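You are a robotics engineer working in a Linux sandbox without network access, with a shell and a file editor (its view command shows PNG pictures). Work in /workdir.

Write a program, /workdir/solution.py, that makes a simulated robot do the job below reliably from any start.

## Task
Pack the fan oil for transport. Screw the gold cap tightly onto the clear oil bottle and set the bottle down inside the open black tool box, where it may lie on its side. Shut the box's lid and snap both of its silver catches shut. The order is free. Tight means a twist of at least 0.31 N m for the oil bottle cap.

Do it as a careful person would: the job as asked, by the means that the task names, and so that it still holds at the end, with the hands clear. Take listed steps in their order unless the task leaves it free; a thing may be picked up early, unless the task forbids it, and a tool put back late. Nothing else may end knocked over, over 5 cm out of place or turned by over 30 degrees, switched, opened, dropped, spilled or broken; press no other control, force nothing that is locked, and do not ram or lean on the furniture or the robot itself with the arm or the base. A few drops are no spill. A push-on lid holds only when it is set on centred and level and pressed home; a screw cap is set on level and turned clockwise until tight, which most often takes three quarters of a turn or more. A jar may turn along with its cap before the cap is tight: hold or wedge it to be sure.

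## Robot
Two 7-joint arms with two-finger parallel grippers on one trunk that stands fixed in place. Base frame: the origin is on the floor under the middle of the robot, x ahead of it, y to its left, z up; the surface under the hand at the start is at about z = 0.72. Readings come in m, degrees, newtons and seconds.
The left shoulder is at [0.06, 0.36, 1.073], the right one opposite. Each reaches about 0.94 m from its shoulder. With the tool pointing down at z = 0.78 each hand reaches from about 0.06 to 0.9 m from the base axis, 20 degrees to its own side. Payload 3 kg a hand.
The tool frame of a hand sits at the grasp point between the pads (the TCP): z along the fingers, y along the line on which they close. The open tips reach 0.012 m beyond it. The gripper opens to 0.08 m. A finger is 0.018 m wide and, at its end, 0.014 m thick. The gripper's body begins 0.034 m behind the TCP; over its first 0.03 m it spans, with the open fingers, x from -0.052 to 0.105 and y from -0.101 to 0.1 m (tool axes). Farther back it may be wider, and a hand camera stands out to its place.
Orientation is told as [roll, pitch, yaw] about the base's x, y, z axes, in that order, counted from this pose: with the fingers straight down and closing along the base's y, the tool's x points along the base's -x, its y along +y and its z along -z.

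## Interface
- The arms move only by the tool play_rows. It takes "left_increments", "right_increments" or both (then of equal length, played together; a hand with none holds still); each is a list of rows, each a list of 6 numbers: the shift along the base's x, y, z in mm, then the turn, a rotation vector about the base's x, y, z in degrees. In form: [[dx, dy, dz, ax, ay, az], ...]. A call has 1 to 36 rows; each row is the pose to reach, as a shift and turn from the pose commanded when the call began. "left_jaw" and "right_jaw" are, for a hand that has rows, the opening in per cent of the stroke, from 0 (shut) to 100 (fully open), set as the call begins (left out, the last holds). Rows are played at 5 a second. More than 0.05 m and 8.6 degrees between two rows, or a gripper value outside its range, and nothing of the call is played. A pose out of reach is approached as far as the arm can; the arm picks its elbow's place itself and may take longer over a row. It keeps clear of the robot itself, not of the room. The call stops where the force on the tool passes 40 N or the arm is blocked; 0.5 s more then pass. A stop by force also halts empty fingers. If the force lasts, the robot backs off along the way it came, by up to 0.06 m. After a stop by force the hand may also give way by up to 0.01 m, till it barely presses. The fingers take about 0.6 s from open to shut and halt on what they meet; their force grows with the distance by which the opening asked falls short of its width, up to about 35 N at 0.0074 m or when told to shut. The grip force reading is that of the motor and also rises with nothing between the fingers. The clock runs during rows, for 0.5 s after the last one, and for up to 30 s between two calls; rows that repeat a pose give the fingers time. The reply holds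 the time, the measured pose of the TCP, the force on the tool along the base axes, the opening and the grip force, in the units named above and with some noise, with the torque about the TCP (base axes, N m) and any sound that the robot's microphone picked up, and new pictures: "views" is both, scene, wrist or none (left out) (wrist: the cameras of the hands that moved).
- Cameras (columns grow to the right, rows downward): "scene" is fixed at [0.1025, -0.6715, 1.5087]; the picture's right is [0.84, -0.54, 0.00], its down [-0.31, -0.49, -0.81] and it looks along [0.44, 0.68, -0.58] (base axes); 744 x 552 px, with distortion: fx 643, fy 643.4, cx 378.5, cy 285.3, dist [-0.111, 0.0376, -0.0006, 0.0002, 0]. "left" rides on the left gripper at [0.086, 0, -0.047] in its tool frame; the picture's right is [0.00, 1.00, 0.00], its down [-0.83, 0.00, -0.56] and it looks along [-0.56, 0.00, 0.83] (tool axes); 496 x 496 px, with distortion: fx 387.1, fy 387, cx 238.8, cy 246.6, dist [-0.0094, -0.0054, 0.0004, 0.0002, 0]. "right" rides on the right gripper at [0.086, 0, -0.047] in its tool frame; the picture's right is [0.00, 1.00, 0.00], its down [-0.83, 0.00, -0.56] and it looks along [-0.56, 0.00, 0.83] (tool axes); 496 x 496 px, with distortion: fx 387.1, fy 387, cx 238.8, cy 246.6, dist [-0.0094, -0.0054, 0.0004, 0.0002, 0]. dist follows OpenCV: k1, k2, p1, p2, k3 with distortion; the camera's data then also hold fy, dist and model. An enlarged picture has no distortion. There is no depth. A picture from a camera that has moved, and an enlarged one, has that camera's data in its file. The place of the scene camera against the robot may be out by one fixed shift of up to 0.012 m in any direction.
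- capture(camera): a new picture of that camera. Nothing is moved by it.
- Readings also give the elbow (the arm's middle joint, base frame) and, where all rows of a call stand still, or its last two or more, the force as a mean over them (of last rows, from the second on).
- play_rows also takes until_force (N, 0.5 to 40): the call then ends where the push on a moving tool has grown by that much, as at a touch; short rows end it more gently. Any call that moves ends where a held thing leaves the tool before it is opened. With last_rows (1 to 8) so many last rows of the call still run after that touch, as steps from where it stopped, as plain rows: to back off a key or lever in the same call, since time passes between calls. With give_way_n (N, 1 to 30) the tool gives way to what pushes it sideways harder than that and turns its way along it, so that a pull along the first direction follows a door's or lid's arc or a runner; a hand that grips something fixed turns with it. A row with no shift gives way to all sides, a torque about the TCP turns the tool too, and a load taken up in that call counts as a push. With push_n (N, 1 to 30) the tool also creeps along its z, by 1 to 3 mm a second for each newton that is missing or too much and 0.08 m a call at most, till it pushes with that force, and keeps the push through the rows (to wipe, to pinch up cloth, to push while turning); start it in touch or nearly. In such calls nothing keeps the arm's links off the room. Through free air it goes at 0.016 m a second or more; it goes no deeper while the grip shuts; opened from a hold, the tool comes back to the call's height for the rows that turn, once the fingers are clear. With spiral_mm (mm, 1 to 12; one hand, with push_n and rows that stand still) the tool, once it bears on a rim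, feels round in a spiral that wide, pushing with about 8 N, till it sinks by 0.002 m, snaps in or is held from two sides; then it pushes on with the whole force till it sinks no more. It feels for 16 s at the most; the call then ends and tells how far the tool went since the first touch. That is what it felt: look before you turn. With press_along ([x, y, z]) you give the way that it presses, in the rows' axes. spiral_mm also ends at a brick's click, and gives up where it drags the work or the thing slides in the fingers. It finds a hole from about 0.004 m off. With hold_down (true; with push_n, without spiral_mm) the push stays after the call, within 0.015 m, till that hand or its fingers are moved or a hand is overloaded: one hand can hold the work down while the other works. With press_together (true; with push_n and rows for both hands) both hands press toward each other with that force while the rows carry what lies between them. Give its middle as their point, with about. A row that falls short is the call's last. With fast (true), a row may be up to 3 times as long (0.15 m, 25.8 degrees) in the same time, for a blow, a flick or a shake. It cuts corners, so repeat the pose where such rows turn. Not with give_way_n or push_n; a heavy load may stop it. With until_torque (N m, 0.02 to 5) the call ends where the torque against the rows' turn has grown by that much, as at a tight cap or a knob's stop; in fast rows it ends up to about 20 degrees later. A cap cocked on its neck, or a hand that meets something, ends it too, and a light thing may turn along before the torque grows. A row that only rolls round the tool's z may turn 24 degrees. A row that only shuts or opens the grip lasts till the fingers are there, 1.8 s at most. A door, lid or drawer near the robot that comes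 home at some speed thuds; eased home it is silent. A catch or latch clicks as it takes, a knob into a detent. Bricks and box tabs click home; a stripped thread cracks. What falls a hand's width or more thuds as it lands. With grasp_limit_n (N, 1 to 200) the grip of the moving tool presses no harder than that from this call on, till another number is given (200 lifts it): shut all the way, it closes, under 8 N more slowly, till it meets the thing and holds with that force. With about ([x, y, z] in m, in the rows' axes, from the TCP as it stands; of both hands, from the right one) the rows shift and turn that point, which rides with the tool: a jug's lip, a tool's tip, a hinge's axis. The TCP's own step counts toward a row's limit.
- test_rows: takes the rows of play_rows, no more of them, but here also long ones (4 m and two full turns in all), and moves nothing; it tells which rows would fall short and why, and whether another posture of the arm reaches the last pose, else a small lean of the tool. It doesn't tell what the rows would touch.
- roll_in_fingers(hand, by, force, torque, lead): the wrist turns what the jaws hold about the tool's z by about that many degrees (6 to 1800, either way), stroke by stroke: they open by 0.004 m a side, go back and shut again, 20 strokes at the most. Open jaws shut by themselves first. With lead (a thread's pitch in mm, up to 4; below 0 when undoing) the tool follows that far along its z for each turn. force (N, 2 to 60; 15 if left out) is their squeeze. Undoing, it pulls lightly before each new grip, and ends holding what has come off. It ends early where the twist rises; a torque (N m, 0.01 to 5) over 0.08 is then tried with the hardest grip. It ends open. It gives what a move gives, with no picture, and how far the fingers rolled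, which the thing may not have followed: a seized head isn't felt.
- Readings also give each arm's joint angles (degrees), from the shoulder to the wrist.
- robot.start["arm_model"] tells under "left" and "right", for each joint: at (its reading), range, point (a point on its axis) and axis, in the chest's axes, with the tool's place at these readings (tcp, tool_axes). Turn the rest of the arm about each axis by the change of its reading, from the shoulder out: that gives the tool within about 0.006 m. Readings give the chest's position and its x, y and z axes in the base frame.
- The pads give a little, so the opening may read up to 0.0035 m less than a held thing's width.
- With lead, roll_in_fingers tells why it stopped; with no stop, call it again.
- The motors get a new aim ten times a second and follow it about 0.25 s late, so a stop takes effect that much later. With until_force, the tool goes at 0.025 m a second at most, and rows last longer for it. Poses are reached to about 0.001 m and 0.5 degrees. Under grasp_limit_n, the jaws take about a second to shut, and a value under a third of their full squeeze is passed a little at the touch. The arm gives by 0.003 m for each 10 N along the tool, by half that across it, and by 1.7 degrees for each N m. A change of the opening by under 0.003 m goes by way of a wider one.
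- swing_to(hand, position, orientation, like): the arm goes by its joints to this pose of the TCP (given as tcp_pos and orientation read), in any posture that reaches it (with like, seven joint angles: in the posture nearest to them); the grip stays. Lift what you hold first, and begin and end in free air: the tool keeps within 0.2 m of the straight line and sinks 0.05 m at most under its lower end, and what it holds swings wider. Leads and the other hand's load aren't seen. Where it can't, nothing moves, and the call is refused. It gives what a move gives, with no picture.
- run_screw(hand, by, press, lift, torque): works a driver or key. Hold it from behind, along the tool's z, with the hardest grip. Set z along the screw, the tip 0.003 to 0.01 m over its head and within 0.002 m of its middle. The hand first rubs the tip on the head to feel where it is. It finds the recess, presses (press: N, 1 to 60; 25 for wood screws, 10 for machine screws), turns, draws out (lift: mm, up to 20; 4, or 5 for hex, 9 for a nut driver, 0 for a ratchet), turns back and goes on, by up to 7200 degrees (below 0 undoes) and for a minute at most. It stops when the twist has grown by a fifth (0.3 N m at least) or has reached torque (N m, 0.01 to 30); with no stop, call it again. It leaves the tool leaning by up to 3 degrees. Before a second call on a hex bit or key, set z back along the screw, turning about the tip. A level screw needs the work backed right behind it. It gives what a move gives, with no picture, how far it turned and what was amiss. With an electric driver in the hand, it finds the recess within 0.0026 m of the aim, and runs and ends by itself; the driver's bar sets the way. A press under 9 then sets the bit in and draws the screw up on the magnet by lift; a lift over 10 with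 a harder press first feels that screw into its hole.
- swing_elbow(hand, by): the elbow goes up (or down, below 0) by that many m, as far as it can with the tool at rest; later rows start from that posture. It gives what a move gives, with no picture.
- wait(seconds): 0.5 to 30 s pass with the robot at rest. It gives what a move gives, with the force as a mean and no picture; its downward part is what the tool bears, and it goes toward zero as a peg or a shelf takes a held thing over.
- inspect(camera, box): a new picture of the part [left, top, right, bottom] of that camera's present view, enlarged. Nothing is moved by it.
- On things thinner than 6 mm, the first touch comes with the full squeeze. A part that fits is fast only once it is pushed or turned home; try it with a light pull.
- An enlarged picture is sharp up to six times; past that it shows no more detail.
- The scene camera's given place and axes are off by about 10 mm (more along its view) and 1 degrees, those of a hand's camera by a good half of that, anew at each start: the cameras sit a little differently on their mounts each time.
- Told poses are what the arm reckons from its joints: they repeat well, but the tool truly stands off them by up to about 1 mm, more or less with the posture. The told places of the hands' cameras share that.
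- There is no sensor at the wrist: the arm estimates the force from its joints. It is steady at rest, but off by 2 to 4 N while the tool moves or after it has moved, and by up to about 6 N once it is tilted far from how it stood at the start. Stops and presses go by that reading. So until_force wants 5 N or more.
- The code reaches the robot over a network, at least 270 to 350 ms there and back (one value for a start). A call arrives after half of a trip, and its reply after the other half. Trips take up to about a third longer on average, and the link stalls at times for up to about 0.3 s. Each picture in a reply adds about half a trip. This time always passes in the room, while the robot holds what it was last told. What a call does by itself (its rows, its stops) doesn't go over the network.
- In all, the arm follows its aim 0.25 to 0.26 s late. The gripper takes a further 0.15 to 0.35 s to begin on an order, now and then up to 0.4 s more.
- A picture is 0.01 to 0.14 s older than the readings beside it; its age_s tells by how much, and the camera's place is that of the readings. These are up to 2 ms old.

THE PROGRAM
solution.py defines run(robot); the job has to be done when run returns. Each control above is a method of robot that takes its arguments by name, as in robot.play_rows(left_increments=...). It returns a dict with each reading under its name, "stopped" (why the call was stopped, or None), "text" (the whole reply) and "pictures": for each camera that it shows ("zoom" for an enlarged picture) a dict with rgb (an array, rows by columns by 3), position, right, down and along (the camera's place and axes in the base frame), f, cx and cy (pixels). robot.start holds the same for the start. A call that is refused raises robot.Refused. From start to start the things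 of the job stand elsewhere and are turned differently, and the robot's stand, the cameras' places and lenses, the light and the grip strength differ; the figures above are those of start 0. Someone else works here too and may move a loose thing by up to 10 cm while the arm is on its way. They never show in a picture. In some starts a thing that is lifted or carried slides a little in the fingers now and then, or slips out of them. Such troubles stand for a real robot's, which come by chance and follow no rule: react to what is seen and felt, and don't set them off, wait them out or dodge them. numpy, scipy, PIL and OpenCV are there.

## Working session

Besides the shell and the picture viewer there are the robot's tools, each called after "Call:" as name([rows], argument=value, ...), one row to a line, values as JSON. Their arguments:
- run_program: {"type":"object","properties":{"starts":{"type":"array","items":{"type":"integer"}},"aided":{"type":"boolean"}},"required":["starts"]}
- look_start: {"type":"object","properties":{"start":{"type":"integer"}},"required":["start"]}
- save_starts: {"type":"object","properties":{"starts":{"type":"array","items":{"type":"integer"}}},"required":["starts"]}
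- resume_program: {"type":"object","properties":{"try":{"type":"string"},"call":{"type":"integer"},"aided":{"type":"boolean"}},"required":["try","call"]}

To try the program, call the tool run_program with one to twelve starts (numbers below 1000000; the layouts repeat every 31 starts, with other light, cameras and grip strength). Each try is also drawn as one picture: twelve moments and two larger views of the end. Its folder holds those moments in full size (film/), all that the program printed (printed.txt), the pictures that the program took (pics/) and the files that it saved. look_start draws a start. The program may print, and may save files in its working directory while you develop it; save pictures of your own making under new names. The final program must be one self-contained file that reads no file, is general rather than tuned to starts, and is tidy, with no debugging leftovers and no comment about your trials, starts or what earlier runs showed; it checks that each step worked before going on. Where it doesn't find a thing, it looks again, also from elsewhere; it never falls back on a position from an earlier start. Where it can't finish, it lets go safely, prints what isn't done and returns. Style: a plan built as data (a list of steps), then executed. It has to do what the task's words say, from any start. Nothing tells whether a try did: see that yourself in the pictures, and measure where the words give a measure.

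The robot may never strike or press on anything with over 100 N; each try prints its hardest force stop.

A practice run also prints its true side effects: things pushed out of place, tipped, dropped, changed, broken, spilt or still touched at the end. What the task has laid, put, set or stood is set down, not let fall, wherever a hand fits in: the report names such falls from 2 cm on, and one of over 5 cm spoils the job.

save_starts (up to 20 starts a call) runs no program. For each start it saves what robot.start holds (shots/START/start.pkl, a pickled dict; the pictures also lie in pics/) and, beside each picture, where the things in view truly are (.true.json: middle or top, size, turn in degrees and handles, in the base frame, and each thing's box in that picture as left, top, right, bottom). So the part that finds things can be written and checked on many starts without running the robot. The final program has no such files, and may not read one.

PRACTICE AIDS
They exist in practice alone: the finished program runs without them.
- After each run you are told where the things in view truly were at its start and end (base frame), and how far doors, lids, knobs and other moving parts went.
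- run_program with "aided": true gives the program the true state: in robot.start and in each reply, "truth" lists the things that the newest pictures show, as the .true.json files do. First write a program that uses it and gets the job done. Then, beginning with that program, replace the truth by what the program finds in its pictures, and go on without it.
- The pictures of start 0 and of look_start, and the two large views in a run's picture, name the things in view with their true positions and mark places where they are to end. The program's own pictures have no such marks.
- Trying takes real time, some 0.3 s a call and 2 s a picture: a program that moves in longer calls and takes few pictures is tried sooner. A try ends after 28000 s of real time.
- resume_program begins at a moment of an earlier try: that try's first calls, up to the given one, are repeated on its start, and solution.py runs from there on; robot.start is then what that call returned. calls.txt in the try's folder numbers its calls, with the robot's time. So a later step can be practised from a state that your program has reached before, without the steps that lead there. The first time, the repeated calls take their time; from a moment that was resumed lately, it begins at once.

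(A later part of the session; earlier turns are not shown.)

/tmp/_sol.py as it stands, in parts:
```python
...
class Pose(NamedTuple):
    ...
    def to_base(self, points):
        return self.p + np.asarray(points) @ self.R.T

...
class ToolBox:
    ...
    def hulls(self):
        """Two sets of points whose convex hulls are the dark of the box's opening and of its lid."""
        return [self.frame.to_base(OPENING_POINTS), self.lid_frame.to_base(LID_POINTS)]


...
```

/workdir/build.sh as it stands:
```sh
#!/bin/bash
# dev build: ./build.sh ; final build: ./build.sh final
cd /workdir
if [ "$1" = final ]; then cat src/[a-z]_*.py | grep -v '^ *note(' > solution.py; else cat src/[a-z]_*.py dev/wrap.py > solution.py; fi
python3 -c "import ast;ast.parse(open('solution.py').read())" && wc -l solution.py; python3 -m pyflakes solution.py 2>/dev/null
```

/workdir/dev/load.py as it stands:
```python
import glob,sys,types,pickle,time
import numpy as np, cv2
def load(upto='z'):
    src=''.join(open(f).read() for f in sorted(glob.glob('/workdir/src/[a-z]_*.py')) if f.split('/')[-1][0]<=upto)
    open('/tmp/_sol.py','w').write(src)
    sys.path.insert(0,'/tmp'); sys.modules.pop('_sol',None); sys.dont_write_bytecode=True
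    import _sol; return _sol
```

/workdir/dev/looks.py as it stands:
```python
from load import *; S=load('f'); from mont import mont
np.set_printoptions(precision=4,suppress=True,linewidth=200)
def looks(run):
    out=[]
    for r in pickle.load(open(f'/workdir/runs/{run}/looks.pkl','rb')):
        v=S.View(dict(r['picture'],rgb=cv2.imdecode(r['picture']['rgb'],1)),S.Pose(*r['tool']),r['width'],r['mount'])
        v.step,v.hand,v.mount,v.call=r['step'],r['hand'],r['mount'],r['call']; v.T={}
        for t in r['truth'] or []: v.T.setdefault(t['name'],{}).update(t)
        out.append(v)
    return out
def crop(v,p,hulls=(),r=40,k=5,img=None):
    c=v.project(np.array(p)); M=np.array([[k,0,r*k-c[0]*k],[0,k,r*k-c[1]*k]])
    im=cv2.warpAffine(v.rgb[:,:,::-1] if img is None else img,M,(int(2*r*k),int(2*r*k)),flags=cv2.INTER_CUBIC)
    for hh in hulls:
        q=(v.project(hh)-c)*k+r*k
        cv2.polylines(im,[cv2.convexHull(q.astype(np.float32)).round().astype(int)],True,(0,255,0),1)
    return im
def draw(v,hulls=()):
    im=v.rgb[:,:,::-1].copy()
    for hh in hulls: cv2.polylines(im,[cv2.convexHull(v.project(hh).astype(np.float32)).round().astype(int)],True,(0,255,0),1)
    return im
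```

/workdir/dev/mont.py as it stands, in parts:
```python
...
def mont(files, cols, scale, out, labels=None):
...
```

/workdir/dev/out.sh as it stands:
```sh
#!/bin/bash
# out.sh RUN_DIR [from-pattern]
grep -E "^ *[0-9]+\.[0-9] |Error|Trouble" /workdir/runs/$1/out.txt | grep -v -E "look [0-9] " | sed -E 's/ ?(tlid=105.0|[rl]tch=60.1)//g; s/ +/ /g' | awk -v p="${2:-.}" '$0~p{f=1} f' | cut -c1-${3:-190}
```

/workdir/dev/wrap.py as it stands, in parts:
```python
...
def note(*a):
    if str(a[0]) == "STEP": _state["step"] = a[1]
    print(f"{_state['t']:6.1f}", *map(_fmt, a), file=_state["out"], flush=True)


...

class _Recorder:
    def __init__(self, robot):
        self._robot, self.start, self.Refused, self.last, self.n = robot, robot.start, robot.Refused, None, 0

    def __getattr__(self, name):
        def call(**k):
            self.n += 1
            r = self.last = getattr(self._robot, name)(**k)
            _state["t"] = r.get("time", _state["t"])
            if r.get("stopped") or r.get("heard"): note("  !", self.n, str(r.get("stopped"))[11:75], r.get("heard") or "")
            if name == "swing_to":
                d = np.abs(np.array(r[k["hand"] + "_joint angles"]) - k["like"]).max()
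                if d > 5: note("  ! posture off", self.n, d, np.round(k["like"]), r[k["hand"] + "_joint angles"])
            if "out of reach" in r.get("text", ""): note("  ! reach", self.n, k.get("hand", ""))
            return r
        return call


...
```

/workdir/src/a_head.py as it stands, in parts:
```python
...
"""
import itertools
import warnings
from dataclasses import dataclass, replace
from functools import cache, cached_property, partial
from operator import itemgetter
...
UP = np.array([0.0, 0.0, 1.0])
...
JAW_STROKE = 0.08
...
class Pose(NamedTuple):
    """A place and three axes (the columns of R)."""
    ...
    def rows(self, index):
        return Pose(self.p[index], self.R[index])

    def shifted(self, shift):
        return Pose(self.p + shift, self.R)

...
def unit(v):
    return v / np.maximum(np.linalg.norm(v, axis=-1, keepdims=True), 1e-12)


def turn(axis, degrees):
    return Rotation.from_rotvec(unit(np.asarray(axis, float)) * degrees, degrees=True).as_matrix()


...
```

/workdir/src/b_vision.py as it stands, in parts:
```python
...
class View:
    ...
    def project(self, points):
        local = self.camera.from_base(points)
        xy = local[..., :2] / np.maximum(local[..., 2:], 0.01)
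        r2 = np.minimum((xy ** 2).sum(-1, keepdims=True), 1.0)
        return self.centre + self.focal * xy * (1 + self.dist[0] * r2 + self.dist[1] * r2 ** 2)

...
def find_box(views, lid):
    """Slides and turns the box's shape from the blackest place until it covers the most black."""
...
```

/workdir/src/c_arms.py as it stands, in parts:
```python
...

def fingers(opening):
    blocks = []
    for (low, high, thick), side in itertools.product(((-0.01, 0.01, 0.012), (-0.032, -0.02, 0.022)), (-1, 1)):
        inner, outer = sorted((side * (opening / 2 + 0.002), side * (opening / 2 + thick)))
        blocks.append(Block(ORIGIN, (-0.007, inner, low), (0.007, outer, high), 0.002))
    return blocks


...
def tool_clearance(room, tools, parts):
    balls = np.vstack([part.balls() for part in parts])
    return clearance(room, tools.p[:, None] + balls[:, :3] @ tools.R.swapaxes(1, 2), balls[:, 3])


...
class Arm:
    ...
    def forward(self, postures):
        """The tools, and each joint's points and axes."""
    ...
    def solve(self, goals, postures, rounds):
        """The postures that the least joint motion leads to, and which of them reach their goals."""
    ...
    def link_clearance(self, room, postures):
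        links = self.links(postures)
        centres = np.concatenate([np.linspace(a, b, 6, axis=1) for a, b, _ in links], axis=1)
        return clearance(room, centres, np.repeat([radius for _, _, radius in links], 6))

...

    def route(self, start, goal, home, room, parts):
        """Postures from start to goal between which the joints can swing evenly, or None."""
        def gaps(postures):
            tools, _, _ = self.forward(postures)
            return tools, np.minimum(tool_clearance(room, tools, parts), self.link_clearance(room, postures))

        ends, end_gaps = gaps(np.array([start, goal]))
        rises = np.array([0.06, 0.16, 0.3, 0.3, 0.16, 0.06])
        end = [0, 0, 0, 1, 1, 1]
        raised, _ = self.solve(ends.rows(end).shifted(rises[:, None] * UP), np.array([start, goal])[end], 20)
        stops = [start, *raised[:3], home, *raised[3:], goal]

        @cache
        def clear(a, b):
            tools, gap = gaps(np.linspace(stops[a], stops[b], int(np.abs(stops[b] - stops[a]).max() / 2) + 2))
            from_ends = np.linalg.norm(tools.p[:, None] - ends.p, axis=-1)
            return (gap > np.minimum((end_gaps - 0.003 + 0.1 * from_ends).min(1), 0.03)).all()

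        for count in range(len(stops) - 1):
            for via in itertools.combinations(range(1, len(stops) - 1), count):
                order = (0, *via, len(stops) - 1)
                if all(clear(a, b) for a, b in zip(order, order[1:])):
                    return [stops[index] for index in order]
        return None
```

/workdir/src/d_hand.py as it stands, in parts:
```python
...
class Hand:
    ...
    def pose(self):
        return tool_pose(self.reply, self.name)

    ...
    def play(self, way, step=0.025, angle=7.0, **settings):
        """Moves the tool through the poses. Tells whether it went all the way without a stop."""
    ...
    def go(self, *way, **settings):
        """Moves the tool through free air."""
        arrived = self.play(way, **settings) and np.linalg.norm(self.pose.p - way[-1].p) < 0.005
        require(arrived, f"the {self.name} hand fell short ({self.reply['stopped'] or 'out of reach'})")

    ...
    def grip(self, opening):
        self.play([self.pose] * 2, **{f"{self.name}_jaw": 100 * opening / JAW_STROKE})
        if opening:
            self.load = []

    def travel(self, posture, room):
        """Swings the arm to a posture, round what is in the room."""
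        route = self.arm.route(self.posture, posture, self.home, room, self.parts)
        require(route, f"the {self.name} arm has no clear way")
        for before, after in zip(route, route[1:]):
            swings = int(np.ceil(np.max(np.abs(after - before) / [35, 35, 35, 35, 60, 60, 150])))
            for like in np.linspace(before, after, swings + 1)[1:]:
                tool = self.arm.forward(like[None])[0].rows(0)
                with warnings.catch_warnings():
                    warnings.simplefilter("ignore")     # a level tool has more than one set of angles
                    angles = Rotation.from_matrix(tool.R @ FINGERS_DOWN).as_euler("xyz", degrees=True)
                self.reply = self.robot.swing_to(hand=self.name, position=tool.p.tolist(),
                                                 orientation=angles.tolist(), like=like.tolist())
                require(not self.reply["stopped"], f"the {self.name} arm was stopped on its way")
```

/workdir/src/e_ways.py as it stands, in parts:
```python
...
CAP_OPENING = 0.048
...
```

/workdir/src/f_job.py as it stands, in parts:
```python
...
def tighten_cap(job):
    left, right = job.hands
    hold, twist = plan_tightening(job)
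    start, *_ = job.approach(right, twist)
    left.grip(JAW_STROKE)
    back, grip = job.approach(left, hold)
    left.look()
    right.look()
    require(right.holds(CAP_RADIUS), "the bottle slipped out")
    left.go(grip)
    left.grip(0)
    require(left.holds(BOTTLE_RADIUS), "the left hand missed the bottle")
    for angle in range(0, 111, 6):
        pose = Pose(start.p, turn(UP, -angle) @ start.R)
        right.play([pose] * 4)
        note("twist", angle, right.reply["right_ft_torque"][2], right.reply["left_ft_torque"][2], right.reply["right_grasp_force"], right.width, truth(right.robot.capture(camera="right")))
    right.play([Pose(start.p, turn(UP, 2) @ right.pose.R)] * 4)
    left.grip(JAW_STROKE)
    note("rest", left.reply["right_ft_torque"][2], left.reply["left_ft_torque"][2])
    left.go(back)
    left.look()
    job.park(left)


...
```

```bash
cd /workdir && python3 - <<'E'
import re
p='src/c_arms.py'; s=open(p).read()
i=s.index('    def route(self')
s=s[:i]+'''    def route(self, start, goal, home, room, parts):
        """The shortest chain of postures from start to goal that the joints can swing through, or None."""
        def gaps(postures):
            tools, _, _ = self.forward(postures)
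            return tools, np.minimum(tool_clearance(room, tools, parts), self.link_clearance(room, postures))

        def clear(a, b, wanted):
            tools, gap = gaps(np.linspace(stops[a], stops[b], int(np.abs(stops[b] - stops[a]).max() / 2) + 2))
            from_ends = np.linalg.norm(tools.p[:, None] - ends.p, axis=-1)
            near_ends = np.minimum(end_gaps - 0.003, 0.6 * end_gaps) + 3 * wanted * from_ends
            return (gap > np.minimum(near_ends.min(1), wanted)).all()

        stops = [start, goal, home]
        ends, end_gaps = gaps(np.array(stops[:2]))
        for end in (0, 1):
            tool = ends.rows(end)
            backs = (0, -0.1 * tool.R[:, 2], 0.15 * unit((self.points[0] - tool.p) * [1, 1, 0]))
            shifts = np.array([rise * UP + back for rise in (0, 0.06, 0.16, 0.3) for back in backs][1:])
            stops += list(self.solve(ends.rows([end] * len(shifts)).shifted(shifts),
                                     np.tile(stops[end], (len(shifts), 1)), 20)[0])
        effort = 1 + np.abs((np.array(stops)[:, None] - stops) / SWING).max(-1)

        for wanted in (0.03, 0.012):
            queue, reached = [(0.0, 0.0, (0,))], set()
            while queue:
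                _, spent, order = heapq.heappop(queue)
                last = order[-1]
                if last in reached or len(order) > 1 and not clear(order[-2], last, wanted):
                    continue
                if last == 1:
                    return [stops[index] for index in order]
                reached.add(last)
                for index, more in enumerate(effort[last]):
                    to_goal = 0 if index == 1 else effort[index, 1]
                    heapq.heappush(queue, (spent + more + to_goal, spent + more, (*order, index)))
        return None


'''
s=s.replace('''

def fingers(opening):''','''
SWING = np.array([35, 35, 35, 35, 60, 60, 150])     # the most that each joint turns in one swing


def fingers(opening):''',1).replace('0.047)]\n\nSWING','0.047)]\nSWING')
open(p,'w').write(s)
p='src/a_head.py'; s=open(p).read()
s=s.replace('import itertools','import heapq\nimport itertools').replace('cache, cached_property','cached_property')
open(p,'w').write(s)
p='src/d_hand.py'; s=open(p).read()
s=s.replace('/ [35, 35, 35, 35, 60, 60, 150]','/ SWING')
open(p,'w').write(s)

p='src/f_job.py'; s=open(p).read()
i=s.index('    for angle in range(0, 111, 6):'); j=s.index('    left.grip(JAW_STROKE)\n    note("rest"')
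s=s[:i]+'''    for stroke in range(8):
        twists = []
        for angle in range(0, 111, 6):
            right.play([Pose(start.p, turn(UP, -angle) @ start.R)] * 4)
            twists.append((right.reply["right_ft_torque"][2] - right.reply["left_ft_torque"][2]) / 2)
            note("twist", angle, right.reply["right_ft_torque"][2], right.reply["left_ft_torque"][2], right.reply["right_grasp_force"], right.width, yaws(right.robot))
            felt = np.minimum(twists[1:], twists[:-1]).max(initial=twists[0]) - twists[0]
            if felt > 0.5:
                break
        note("felt", felt)
        if felt > 0.36:
            break
        load = right.load
        right.grip(CAP_OPENING)
        right.go(start, angle=20)
        right.grip(0)
        right.load = load
    right.play([Pose(start.p, turn(UP, 2) @ right.pose.R)] * 4)
'''+s[j:]
open(p,'w').write(s)
p='dev/wrap.py'; s=open(p).read()
s=s.replace('''class _Recorder:''','''def yaws(robot):
    if not robot.start.get("truth"): return ""
    T = {t["name"]: t for t in robot.capture(camera="right").get("truth") or []}
    try: return (T["oil bottle cap"]["yaw"] - T["oil bottle"]["yaw"]) % 360
    except Exception: return "?"


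class _Recorder:''')
open(p,'w').write(s)
E
sed -n 14,22p src/c_arms.py; ./build.sh
```

```text
           Block(ORIGIN, (0.04, 0, -0.085), (0.085, 0, -0.085), 0.022),
           Block(ORIGIN, (0, -0.06, -0.135), (0, 0.06, -0.135), 0.03),
           Block(ORIGIN, (0, 0, -0.245), (0, 0, -0.125), 0.047)]
SWING = np.array([35, 35, 35, 35, 60, 60, 150])     # the most that each joint turns in one swing


def fingers(opening):
    blocks = []
    for (low, high, thick), side in itertools.product(((-0.01, 0.01, 0.012), (-0.032, -0.02, 0.022)), (-1, 1)):
1441 solution.py
```

Call:
run_program(starts=[0,1,3,4,6,7], aided=true)

```text
start 0: the program ran to its end; ended at 431 s after 243 calls; force stops 0; side effects: none; picture: runs/016_start0/film.png
truly, at the start (base frame, m): oil bottle middle [0.566, 0.371, 0.786], turned -131.0 degrees; tool box top [0.593, -0.162, 0.724], turned -82.0 degrees; tool box lid middle [0.766, -0.136, 0.938], turned to 105.0 degrees (shut 0.0, open 105.0); right tool box catch middle [0.483, -0.292, 0.828], turned to 60.1 degrees (shut 0.0, open 100.0); left tool box catch middle [0.45, -0.07, 0.828], turned to 60.1 degrees (shut 0.0, open 100.0)
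truly, at the end (base frame, m): tool box lid middle [0.591, -0.162, 0.887], turned to -0.0 degrees (shut 0.0, open 105.0); right tool box catch middle [0.496, -0.289, 0.843], turned to 0.1 degrees (shut 0.0, open 100.0); left tool box catch middle [0.464, -0.067, 0.843], turned to 0.1 degrees (shut 0.0, open 100.0)
truly, parts that move: tool box lid turns from 0 (shut) to 105 (open) degrees: 105 at the start, -0 to 105 on the way, -0 at the end; right tool box catch turns from 0 (shut) to 100 (open) degrees: 60.1 at the start, 0.1 to 60.3 on the way, 0.1 at the end; left tool box catch turns from 0 (shut) to 100 (open) degrees: 60.1 at the start, 0.1 to 60.3 on the way, 0.1 at the end; left table drawer slides from 0 (shut) to 300 (open) mm: 0 at the start, 0 to 0 on the way, 0 at the end; rim ring clip turns from 0 (shut) to 80 (open) degrees: 80 at the start, 80 to 80 on the way, 80 at the end; right table drawer slides from 0 (shut) to 300 (open) mm: 0 at the start, 0 to 0 on the way, 0 at the end

start 1: the program ran to its end; ended at 316 s after 182 calls; force stops 0; side effects: oil bottle was dropped, not set down; picture: runs/016_start1/film.png
truly, at the start (base frame, m): oil bottle middle [0.512, 0.01, 0.786], turned 0.0 degrees; tool box top [0.636, -0.328, 0.724], turned -58.0 degrees; tool box lid middle [0.784, -0.236, 0.938], turned to 105.0 degrees (shut 0.0, open 105.0); right tool box catch middle [0.586, -0.491, 0.828], turned to 60.1 degrees (shut 0.0, open 100.0); left tool box catch middle [0.468, -0.3, 0.828], turned to 60.1 degrees (shut 0.0, open 100.0)
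truly, at the end (base frame, m): oil bottle middle [0.023, -0.45, 0.02], turned -45.0 degrees; tool box top [0.636, -0.328, 0.724], turned -58.0 degrees; tool box lid middle [0.784, -0.236, 0.938], turned to 105.0 degrees (shut 0.0, open 105.0); right tool box catch middle [0.586, -0.491, 0.828], turned to 60.1 degrees (shut 0.0, open 100.0); left tool box catch middle [0.468, -0.3, 0.828], turned to 60.1 degrees (shut 0.0, open 100.0); masking tape middle [0.578, -0.235, 0.736], turned 122.0 degrees
truly, parts that move: tool box lid turns from 0 (shut) to 105 (open) degrees: 105 at the start, 105 to 105 on the way, 105 at the end; right tool box catch turns from 0 (shut) to 100 (open) degrees: 60.1 at the start, 60.1 to 60.1 on the way, 60.1 at the end; left tool box catch turns from 0 (shut) to 100 (open) degrees: 60.1 at the start, 60.1 to 60.1 on the way, 60.1 at the end; left table drawer slides from 0 (shut) to 300 (open) mm: 0 at the start, 0 to 0 on the way, 0 at the end; rim ring clip turns from 0 (shut) to 80 (open) degrees: 80 at the start, 80 to 80 on the way, 80 at the end; right table drawer slides from 0 (shut) to 300 (open) mm: 0 at the start, 0 to 0 on the way, 0 at the end
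FAILED in stand the bottle in the box Trouble('the right arm was stopped on its way')

start 3: the program ran to its end; ended at 409 s after 233 calls; force stops 0; side effects: tape measure tipped; pliers was pushed out of place; tape measure was pushed out of place; tool box was pushed out of place; masking tape was pushed out of place; tool box lid is still touched; picture: runs/016_start3/film.png
truly, at the start (base frame, m): oil bottle middle [0.713, 0.07, 0.786], turned 61.0 degrees; tool box top [0.652, -0.265, 0.724], turned -147.0 degrees; tool box lid middle [0.746, -0.412, 0.938], turned to 105.0 degrees (shut 0.0, open 105.0); right tool box catch middle [0.489, -0.217, 0.828], turned to 60.1 degrees (shut 0.0, open 100.0); left tool box catch middle [0.678, -0.097, 0.828], turned to 60.1 degrees (shut 0.0, open 100.0)
truly, at the end (base frame, m): oil bottle middle [0.427, -0.247, 0.931], turned 0.0 degrees; tool box top [0.519, -0.221, 0.892], turned -76.0 degrees; tool box lid middle [0.624, -0.245, 1.147], turned to 105.0 degrees (shut 0.0, open 105.0); right tool box catch middle [0.398, -0.375, 0.926], turned to 61.6 degrees (shut 0.0, open 100.0); left tool box catch middle [0.345, -0.162, 0.968], turned to 61.6 degrees (shut 0.0, open 100.0); oil bottle cap middle [0.412, -0.274, 0.981], turned 47.0 degrees; tool box middle [0.503, -0.236, 0.945], turned -76.0 degrees; tape measure middle [0.5, -0.376, 0.876], turned 45.0 degrees; spanner middle [0.504, -0.312, 0.867], turned 112.0 degrees; pliers middle [0.48, -0.318, 0.863], turned 109.0 degrees; masking tape middle [0.461, -0.152, 0.907], turned 73.0 degrees
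truly, parts that move: tool box lid turns from 0 (shut) to 105 (open) degrees: 105 at the start, 5.1 to 105 on the way, 105 at the end; right tool box catch turns from 0 (shut) to 100 (open) degrees: 60.1 at the start, 60.1 to 61.6 on the way, 61.6 at the end; left tool box catch turns from 0 (shut) to 100 (open) degrees: 60.1 at the start, 60.1 to 61.6 on the way, 61.6 at the end; left table drawer slides from 0 (shut) to 300 (open) mm: 0 at the start, 0 to 0 on the way, 0 at the end; rim ring clip turns from 0 (shut) to 80 (open) degrees: 80 at the start, 80 to 80 on the way, 80 at the end; right table drawer slides from 0 (shut) to 300 (open) mm: 0 at the start, 0 to 0 on the way, 0 at the end
FAILED in shut the lid Trouble("the tool box isn't seen as it should be")

start 4: the program ran to its end; ended at 340 s after 165 calls; force stops 0; side effects: none; picture: runs/016_start4/film.png
truly, at the start (base frame, m): oil bottle middle [0.496, 0.191, 0.786], turned 169.0 degrees; tool box top [0.558, -0.098, 0.724], turned 103.0 degrees; tool box lid middle [0.388, -0.139, 0.938], turned to 105.0 degrees (shut 0.0, open 105.0); right tool box catch middle [0.656, 0.041, 0.828], turned to 60.1 degrees (shut 0.0, open 100.0); left tool box catch middle [0.709, -0.177, 0.828], turned to 60.1 degrees (shut 0.0, open 100.0)
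truly, at the end (base frame, m): oil bottle middle [0.626, -0.117, 0.79], turned 38.0 degrees; tool box lid middle [0.56, -0.098, 0.887], turned to -0.0 degrees (shut 0.0, open 105.0); right tool box catch middle [0.657, 0.039, 0.828], turned to 60.3 degrees (shut 0.0, open 100.0); left tool box catch middle [0.709, -0.179, 0.828], turned to 60.3 degrees (shut 0.0, open 100.0); oil bottle cap middle [0.626, -0.117, 0.848], turned 5.0 degrees; tool box middle [0.56, -0.099, 0.781], turned 103.0 degrees; steel parts dish middle [0.78, 0.12, 0.733], turned -90.0 degrees
truly, parts that move: tool box lid turns from 0 (shut) to 105 (open) degrees: 105 at the start, -0 to 105 on the way, -0 at the end; right tool box catch turns from 0 (shut) to 100 (open) degrees: 60.1 at the start, 60.1 to 60.3 on the way, 60.3 at the end; left tool box catch turns from 0 (shut) to 100 (open) degrees: 60.1 at the start, 60.1 to 60.3 on the way, 60.3 at the end; left table drawer slides from 0 (shut) to 300 (open) mm: 0 at the start, 0 to 0 on the way, 0 at the end; rim ring clip turns from 0 (shut) to 80 (open) degrees: 80 at the start, 80 to 80 on the way, 80 at the end
FAILED in snap the first catch Trouble('neither hand can get there')

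start 6: the program ran to its end; ended at 226 s after 124 calls; force stops 0; side effects: none; picture: runs/016_start6/film.png
truly, at the start (base frame, m): oil bottle middle [0.659, 0.203, 0.786], turned -109.0 degrees; tool box top [0.614, -0.253, 0.724], turned 83.0 degrees; tool box lid middle [0.441, -0.232, 0.938], turned to 105.0 degrees (shut 0.0, open 105.0); right tool box catch middle [0.755, -0.157, 0.828], turned to 60.1 degrees (shut 0.0, open 100.0); left tool box catch middle [0.728, -0.38, 0.828], turned to 60.1 degrees (shut 0.0, open 100.0)
truly, at the end (base frame, m): oil bottle middle [0.599, 0.112, 0.787], turned -145.0 degrees; tool box top [0.614, -0.253, 0.724], turned 83.0 degrees; tool box lid middle [0.441, -0.232, 0.938], turned to 105.0 degrees (shut 0.0, open 105.0); right tool box catch middle [0.755, -0.157, 0.828], turned to 60.1 degrees (shut 0.0, open 100.0); left tool box catch middle [0.728, -0.38, 0.828], turned to 60.1 degrees (shut 0.0, open 100.0); oil bottle cap middle [0.6, 0.111, 0.845], turned -128.0 degrees; steel parts dish middle [0.78, 0.12, 0.733], turned -90.0 degrees; tape measure middle [0.569, -0.167, 0.757], turned -97.0 degrees; pliers middle [0.661, -0.179, 0.732], turned -97.0 degrees; spanner middle [0.619, -0.173, 0.728], turned -97.0 degrees
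truly, parts that move: tool box lid turns from 0 (shut) to 105 (open) degrees: 105 at the start, 105 to 105 on the way, 105 at the end; right tool box catch turns from 0 (shut) to 100 (open) degrees: 60.1 at the start, 60.1 to 60.1 on the way, 60.1 at the end; left tool box catch turns from 0 (shut) to 100 (open) degrees: 60.1 at the start, 60.1 to 60.1 on the way, 60.1 at the end; left table drawer slides from 0 (shut) to 300 (open) mm: 0 at the start, 0 to 0 on the way, 0 at the end; rim ring clip turns from 0 (shut) to 80 (open) degrees: 80 at the start, 80 to 80 on the way, 80 at the end; right table drawer slides from 0 (shut) to 300 (open) mm: 0 at the start, 0 to 0 on the way, 0 at the end
FAILED in tighten the cap Trouble('the right arm was stopped on its way')

start 7: the program ran to its end; ended at 450 s after 257 calls; force stops 0; side effects: none; picture: runs/016_start7/film.png
truly, at the start (base frame, m): oil bottle middle [0.615, 0.125, 0.786], turned -64.0 degrees; tool box top [0.658, -0.302, 0.724], turned 97.0 degrees; tool box lid middle [0.485, -0.324, 0.938], turned to 105.0 degrees (shut 0.0, open 105.0); right tool box catch middle [0.771, -0.174, 0.828], turned to 60.1 degrees (shut 0.0, open 100.0); left tool box catch middle [0.799, -0.397, 0.828], turned to 60.1 degrees (shut 0.0, open 100.0)
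truly, at the end (base frame, m): oil bottle middle [0.726, -0.327, 0.79], turned -148.0 degrees; tool box lid middle [0.66, -0.301, 0.887], turned to -0.0 degrees (shut 0.0, open 105.0); right tool box catch middle [0.77, -0.173, 0.828], turned to 60.3 degrees (shut 0.0, open 100.0); left tool box catch middle [0.8, -0.395, 0.828], turned to 60.3 degrees (shut 0.0, open 100.0); tool box middle [0.659, -0.301, 0.781], turned 98.0 degrees
truly, parts that move: tool box lid turns from 0 (shut) to 105 (open) degrees: 105 at the start, -0 to 105 on the way, -0 at the end; right tool box catch turns from 0 (shut) to 100 (open) degrees: 60.1 at the start, 60.1 to 60.3 on the way, 60.3 at the end; left tool box catch turns from 0 (shut) to 100 (open) degrees: 60.1 at the start, 60.1 to 60.3 on the way, 60.3 at the end; left table drawer slides from 0 (shut) to 300 (open) mm: 0 at the start, 0 to 0 on the way, 0 at the end; rim ring clip turns from 0 (shut) to 80 (open) degrees: 80 at the start, 80 to 80 on the way, 80 at the end; right table drawer slides from 0 (shut) to 300 (open) mm: 0 at the start, 0 to 0 on the way, 0 at the end
FAILED in snap the first catch Trouble('neither hand can get there')
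```

```bash
cd /workdir && for s in 1 6; do echo "== $s"; dev/out.sh 016_start$s "STEP pick up the bottle" 170 | grep -v -E "spot cap|bias"; tail -6 runs/016_start$s/calls.txt; done; echo == 3; dev/out.sh 016_start3 "STEP shut" 170
```

```text
== 1
 230.3 STEP pick up the bottle
 245.5 look 20 call 141 r [0.5138 0.0112 0.9154] 0.08 bottle[0.515, 0.009, 0.786]y-37.0t0 le cap[0.515, 0.009, 0.845]y81.0t0 
 250.8 look 21 call 143 r [0.5133 0.0115 0.9146] 0.08 bottle[0.515, 0.009, 0.786]y-37.0t0 le cap[0.515, 0.009, 0.845]y81.0t0 
 262.1 take [-0.0001 -0.0002 0.0007] 0.0237
 262.1 look 22 call 150 r [0.5145 0.0093 0.8512] 0.0237 bottle[0.515, 0.009, 0.787]y-37.0t0 le cap[0.515, 0.01, 0.845]y81.0t0 
 264.3 look 23 call 152 r [0.5147 0.0089 0.911 ] 0.0237 bottle[0.515, 0.009, 0.846]y-37.0t0 le cap[0.515, 0.009, 0.905]y81.0t0 
 264.3 STEP tighten the cap
 264.3 tighten plans [0.7812,0.9323,1.41,0.9712,0.9699,0.9826]
 277.9 look 24 call 157 l [0.5433 0.1154 0.9 ] 0.0798 bottle[0.515, 0.009, 0.913]y-36.0t0 le cap[0.515, 0.009, 0.971]y82.0t0 
 277.9 look 25 call 158 r [0.5139 0.0092 0.9782] 0.0237 bottle[0.515, 0.009, 0.913]y-36.0t0 le cap[0.515, 0.009, 0.971]y82.0t0 
 285.1 twist 0 0.06 -0.56 41.2 0.0237 117
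 287.4 twist 6 0.13 -0.58 40.9 0.0237 112
 289.8 twist 12 0.33 -0.62 41 0.0237 107
 292.1 twist 18 0.34 -0.67 41.5 0.0237 103
 294.5 twist 24 0.44 -0.93 40.8 0.0237 100
 296.7 twist 30 0.55 -1.08 41.2 0.0237 95
 299.1 twist 36 0.64 -0.99 40.8 0.0237 90
 299.1 felt 0.505
 303.7 rest -0.01 -0.34
 305.7 look 26 call 178 l [0.543 0.115 0.8996] 0.08 bottle[0.515, 0.009, 0.915]y-37.0t0 le cap[0.514, 0.009, 0.973]y54.0t0 
 312.1 STEP stand the bottle in the box
 314.4 ! 181 thud
 315.4 ! 182 ght hand): the held thing left the tool; the commanded pose is n thud
 315.4 ! posture off 182 35.26 [ 5. -2. -1. 131. -0. 51. -56.] [37.7,6.1,1.5,109.6,-0.3,64.3,-91.5]
 raise Trouble(otherwise)
<run_path>.Trouble: the right arm was stopped on its way
 315.4 END cpu 34.83
177 305.7 s play_rows
178 306.2 s capture
179 309.3 s swing_to
180 312.1 s swing_to
181 314.4 s swing_to
182 315.4 s swing_to
== 6
 179.8 STEP pick up the bottle
 193.8 look 26 call 108 r [0.5793 0.1107 0.9145] 0.0801 bottle[0.581, 0.11, 0.786]y-161.0t0 le cap[0.581, 0.11, 0.845]y-145.0t0 
 199.0 look 27 call 110 r [0.5803 0.1101 0.9149] 0.0801 bottle[0.581, 0.11, 0.786]y-161.0t0 le cap[0.581, 0.11, 0.845]y-145.0t0 
 206.8 ! posture off 114 5.123 [ 76. 40. -57. 64. 33. 92. -108.] [74.2,38,-52.3,63.7,29.1,90.6,-106.2]
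 214.8 take [0.0002 0.0003 0.0005] 0.0238
 214.8 look 28 call 120 r [0.5796 0.1109 0.851 ] 0.0238 bottle[0.58, 0.11, 0.787]y-161.0t1 le cap[0.581, 0.11, 0.845]y-145.0t1 
 216.7 look 29 call 122 r [0.5789 0.1105 0.9104] 0.0238 bottle[0.58, 0.109, 0.846]y-161.0t1 le cap[0.58, 0.11, 0.905]y-145.0t1 
 216.7 STEP tighten the cap
 216.7 tighten plans [0.8332,0.9849,1.039,1.025,1.147,1.025]
 226.2 ! 124 ght hand): the held thing left the tool; the commanded pose is n thud
 raise Trouble(otherwise)
<run_path>.Trouble: the right arm was stopped on its way
 226.2 END cpu 36.7
119 214.8 s play_rows
120 215.1 s capture
121 216.7 s play_rows
122 217.0 s capture
123 223.7 s swing_to
124 226.2 s swing_to
== 3
 359.2 STEP shut the lid
 366.1 look 35 call 218 r [ 0.5801 -0.1369 1.2121] 0.0478 bottle[0.654, -0.193, 0.79]y-17.0t0 le cap[0.654, -0.193, 0.848]y29.0t0 rtch=60.2 ltch=60.2
 371.3 look 36 call 220 r [ 0.5794 -0.3956 1.2112] 0.0478 bottle[0.654, -0.193, 0.79]y-17.0t0 le cap[0.654, -0.193, 0.848]y29.0t0 rtch=60.2 ltch=60.2
 371.3 box Box(0.6536,-0.2673,212.3,105.0) 0.6228 5115 2070
 371.3 hands [[right,0.2649]]
 387.7 look 37 call 224 r [ 0.7284 -0.4602 1.0892] 0.0798 bottle[0.654, -0.193, 0.79]y-17.0t0 le cap[0.654, -0.193, 0.848]y29.0t0 rtch=60.2 ltch=60.2
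 395.5 look 38 call 227 r [ 0.5737 -0.2162 0.9095] 0.08 bottle[0.654, -0.193, 0.79]y-17.0t0 le cap[0.654, -0.193, 0.848]y29.0t0 tlid=5.1 rtch=60.2 ltch=60.2
 399.1 lid None
 403.2 look 39 call 231 r [ 0.5789 -0.1412 1.198 ] 0.08 bottle[0.704, 0.047, 0.909]y-112.0t23 le cap[0.69, 0.065, 0.962]y-65.0t23 rtch=61.5 ltch=61.5
 408.1 ! posture off 232 5.575 [ 9. 7. -1. 84. -12. 98. -53.] [10.5,4.4,-1.5,88.8,-14.5,92.9,-50.2]
 408.1 look 40 call 233 r [ 0.6225 -0.3244 1.2336] 0.08 bottle[0.42, -0.258, 0.933]y1.0t29 le cap[0.406, -0.283, 0.984]y48.0t29 rtch=61.6 ltch=61.6
 408.1 box Box(0.2700,0.0600,237.0,0) 0 0 -2.931
 raise Trouble(otherwise)
<run_path>.Trouble: the tool box isn't seen as it should be
 408.1 END cpu 53.93
```

View /workdir/runs/016_start1/film.png

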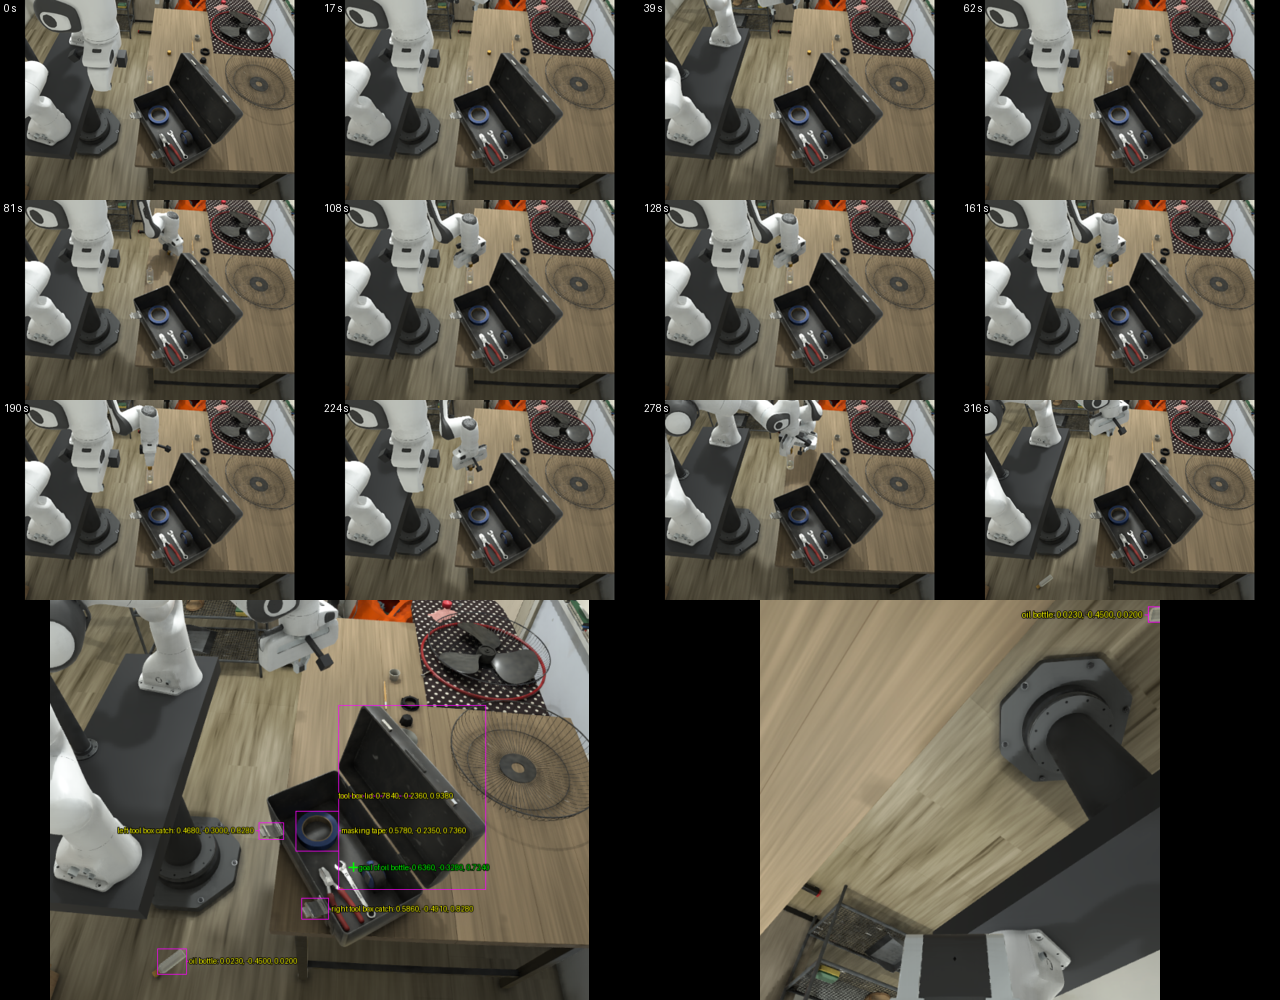

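```bash
cd /workdir/dev && cat mont.py && python3 - <<'E'
from looks import *
V=looks('016_start3')
ims=[draw(V[i]) for i in (37,38,39,40)]
f=cv2.imread('/workdir/runs/016_start3/film.png')[600:,:640]
cv2.imwrite('m1.png',np.vstack([np.hstack([cv2.resize(i,(320,320)) for i in ims]),cv2.resize(f,(1280,800))]))
for i in (37,38): print(V[i].tool)
E
```

```text
import sys, cv2, numpy as np
def mont(files, cols, scale, out, labels=None):
    ims=[]
    for i,f in enumerate(files):
        im=cv2.imread(f) if isinstance(f,str) else f.copy()
        im=cv2.resize(im,None,fx=scale,fy=scale,interpolation=cv2.INTER_AREA if scale<1 else cv2.INTER_CUBIC)
        if labels: cv2.putText(im,str(labels[i]),(5,18),0,0.6,(0,255,255),2)
        ims.append(im)
    h=max(i.shape[0] for i in ims); w=max(i.shape[1] for i in ims)
    rows=(len(ims)+cols-1)//cols
    M=np.zeros((rows*h,cols*w,3),np.uint8)
    for i,im in enumerate(ims):
        r,c=divmod(i,cols); M[r*h:r*h+im.shape[0],c*w:c*w+im.shape[1]]=im
    cv2.imwrite(out,M)
Pose(p=array([ 0.7284, -0.4602,  1.0892]), R=array([[-0.8462, -0.5155, -0.1351],
       [-0.5329,  0.8169,  0.2208],
       [-0.0035,  0.2588, -0.9659]]))
Pose(p=array([ 0.5737, -0.2162,  0.9095]), R=array([[-0.8471, -0.0901,  0.5237],
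       [-0.5314,  0.1404, -0.8354],
       [ 0.0017, -0.986 , -0.1668]]))
```

View /workdir/dev/m1.png

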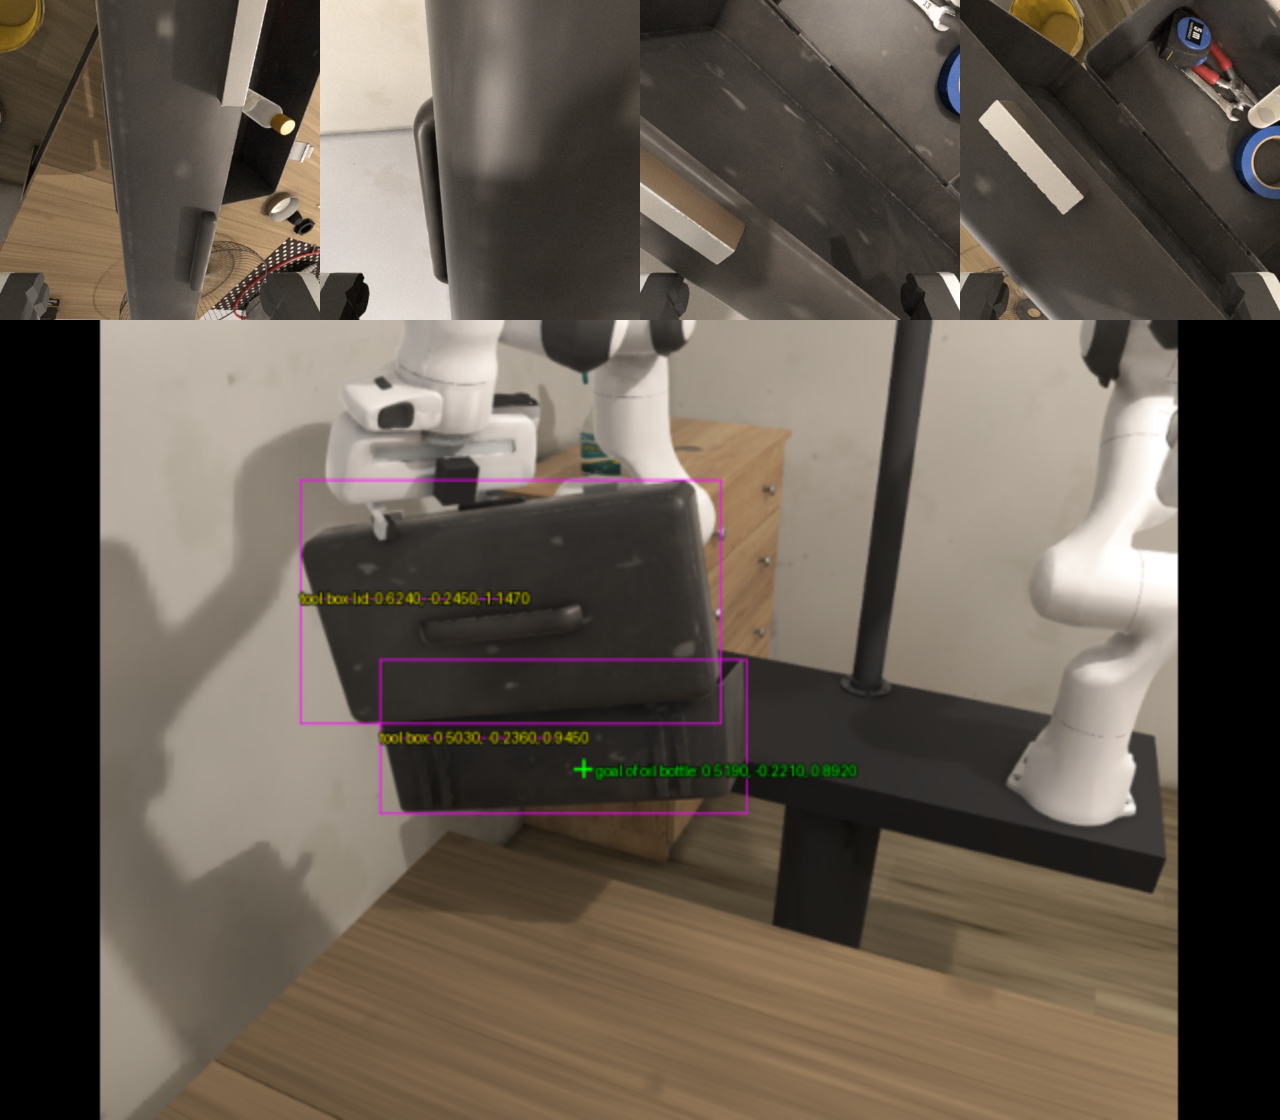

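```bash
cd /workdir && for s in 4 7; do echo == $s; dev/out.sh 016_start$s "STEP shut" 150 | grep -v look; done; for s in 0 3 4 7; do echo == $s; dev/out.sh 016_start$s | grep -E "twist|felt|rest" | cut -d' ' -f3- | tr '\n' ';'; echo; done; cd dev; python3 - <<'E'
from looks import *
V=looks('016_start3')
v=[x for x in V if abs(x.width-0.048)<0.002][0]
im=v.rgb[:,:,::-1].copy(); k=4
big=cv2.resize(im[340:,:250],None,fx=k,fy=k,interpolation=cv2.INTER_CUBIC)
big=(255*(big/255)**0.55).astype(np.uint8)
for z in (0.012,0.006,0,-0.006,-0.012,-0.018):
    q=(v.project(v.tool.to_base([[0.009,-v.width/2,z],[-0.009,-v.width/2,z]]))-[0,340])*k
    for p in q: cv2.circle(big,tuple(int(a) for a in p),3,(0,255,0),-1)
    cv2.putText(big,str(z),tuple(int(a) for a in q[0]+[8,0]),0,0.5,(0,0,255),1)
cv2.imwrite('m1.png',big)
E
```

```text
== 4
 245.1 STEP shut the lid
 253.6 box Box(0.5579,-0.0982,103.4,105.0) 0.6423 6542 2167
 253.6 hands [[left,0.8755],[right,0.257]]
 273.8 ! posture off 139 12.84 [ -1. 4. -1. 111. 23. 110. -97.] [11.6,3.5,-14.3,110.8,22.8,110.3,-98.2]
 288.6 ! 146 thud
 288.6 lid thud
 300.2 box Box(0.5884,-0.2296,103.3,0) 0.4257 438.3 -203.4
 300.2 STEP snap the first catch
 300.2 hands [[right,0.9052]]
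 322.6 catch None None
 322.6 hands [[right,1.049]]
 339.0 catch None None
 raise Trouble(otherwise)
<run_path>.Trouble: neither hand can get there
 339.0 END cpu 64.87
== 7
 349.2 STEP shut the lid
 358.2 box Box(0.6580,-0.3019,97.4,105.0) 0.7313 5568 1920
 358.2 hands [[left,0.3065],[right,0.7206]]
 381.6 ! posture off 229 5.996 [ 33. 7. 4. 140. 129. 68. -170.] [26.7,7,9.9,140.2,128.6,67.3,-170.9]
 392.7 ! 234 thud
 392.7 lid thud
 401.8 ! posture off 238 6.003 [20. -1. -1. 99. -0. 82. 80.] [14.4,-1.1,5.3,99.1,-0.1,82.2,79.6]
 407.0 box Box(0.6719,-0.4087,277.7,0) 0.4914 625.1 -693.5
 407.0 STEP snap the first catch
 407.0 hands [[left,0.8707],[right,0.9641]]
 432.3 catch None None
 432.3 hands [[left,1.06],[right,1.36]]
 449.1 catch None None
 raise Trouble(otherwise)
<run_path>.Trouble: neither hand can get there
 449.1 END cpu 62.04
== 0
twist 0 0.03 0.18 34.6 0.0238 24;twist 6 0.09 0.01 34.7 0.0238 18;twist 12 0.36 -0.02 35.3 0.0238 12;twist 18 0.58 -0.17 34.5 0.0238 7;twist 24 0.56 -0.25 35.2 0.0238 1;twist 30 0.53 -0.24 34.8 0.0238 355;twist 36 0.59 -0.25 35 0.0241 355;twist 42 0.45 -0.19 34.7 0.0238 355;twist 48 0.41 -0.15 34.2 0.0238 355;twist 54 0.77 -0.52 35.1 0.0238 355;twist 60 0.52 -0.37 35 0.0238 356;felt 0.52;rest 0.1 0.12;
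== 3
twist 0 0.06 -0.26 32.4 0.024 73;twist 6 0.22 -0.43 31.9 0.024 67;twist 12 0.32 -0.54 32.4 0.024 61;twist 18 0.3 -0.52 32.2 0.024 57;twist 24 0.56 -0.7 32.3 0.0238 55;twist 30 0.61 -0.77 32.2 0.0238 50;twist 36 0.6 -0.81 31.7 0.0238 45;felt 0.53;rest 0.05 -0.19;
== 4
twist 0 0.07 0.15 43.7 0.024 353;twist 6 0.27 -0.08 42.9 0.024 348;twist 12 0.47 -0.22 42.9 0.024 342;twist 18 0.53 -0.3 42.7 0.024 336;twist 24 0.58 -0.36 42.6 0.024 332;twist 30 0.29 -0.22 42.5 0.0238 332;twist 36 0.51 -0.48 42.8 0.0238 333;twist 42 0.52 -0.63 42.8 0.0238 326;felt 0.535;rest -0.01 -0.03;
== 7
twist 0 -0.03 -0.42 41.3 0.024 196;twist 6 0.2 -0.66 41.1 0.024 191;twist 12 0.39 -0.63 41.3 0.024 185;twist 18 0.4 -0.72 41.4 0.024 179;twist 24 0.49 -0.78 41.1 0.024 173;twist 30 0.57 -0.87 41.1 0.024 169;twist 36 0.52 -0.73 40.9 0.024 169;twist 42 0.51 -0.83 41 0.024 169;twist 48 0.48 -0.79 41.1 0.0238 169;twist 54 0.65 -0.92 41.2 0.0238 168;twist 60 0.55 -0.6 41.2 0.024 168;twist 66 0.51 -0.57 41 0.024 168;twist 72 0.42 -0.64 41.3 0.0238 169;twist 78 0.77 -1.01 40.9 0.0238 168;twist 84 0.57 -0.77 41.3 0.024 168;twist 90 0.51 -0.81 40.7 0.024 169;twist 96 0.54 -0.76 41.2 0.024 169;twist 102 0.51 -0.95 40.7 0.0238 169;twist 108 0.65 -0.89 40.5 0.0238 168;felt 0.535;rest -0.01 -0.19;
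```

View /workdir/dev/m1.png

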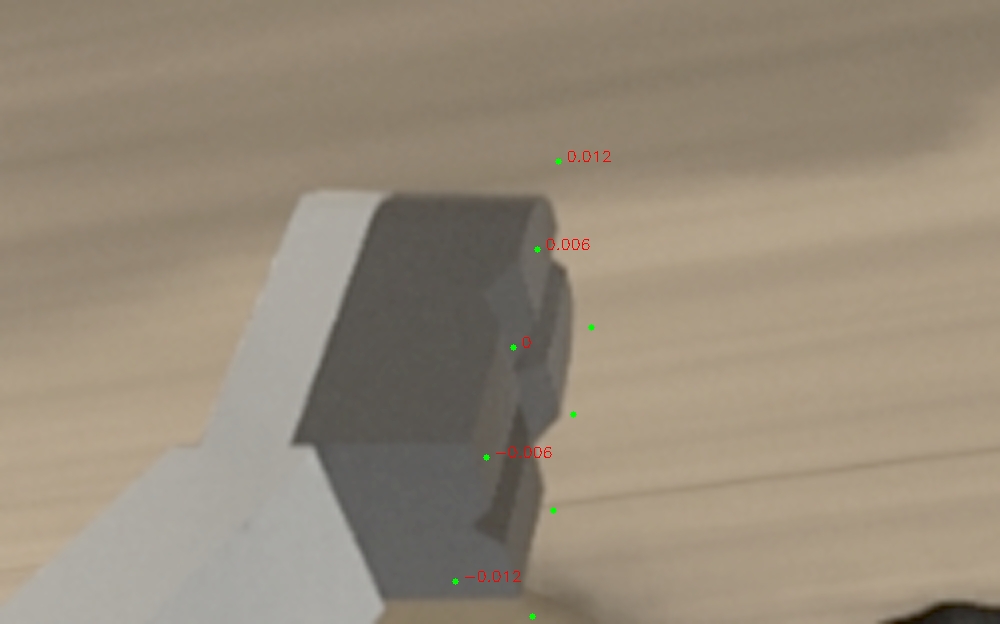

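```bash
cd /workdir/dev && python3 - <<'E'
from looks import *
ims=[]
for r in ('016_start4','016_start7','016_start0','015_start24'):
    V=[v for v in looks(r) if v.step=='shut the lid'][-2:]
    b,sh=S.find_box(V,0)
    for v in V: ims.append((draw(v,b.hulls()),cv2.cvtColor((v.black*255).astype(np.uint8),cv2.COLOR_GRAY2BGR)))
mont([i[0] for i in ims[:4]]+[i[1] for i in ims[:4]]+[i[0] for i in ims[4:]]+[i[1] for i in ims[4:]],4,0.55,'m1.png')
E
```

```text
(no output)
```

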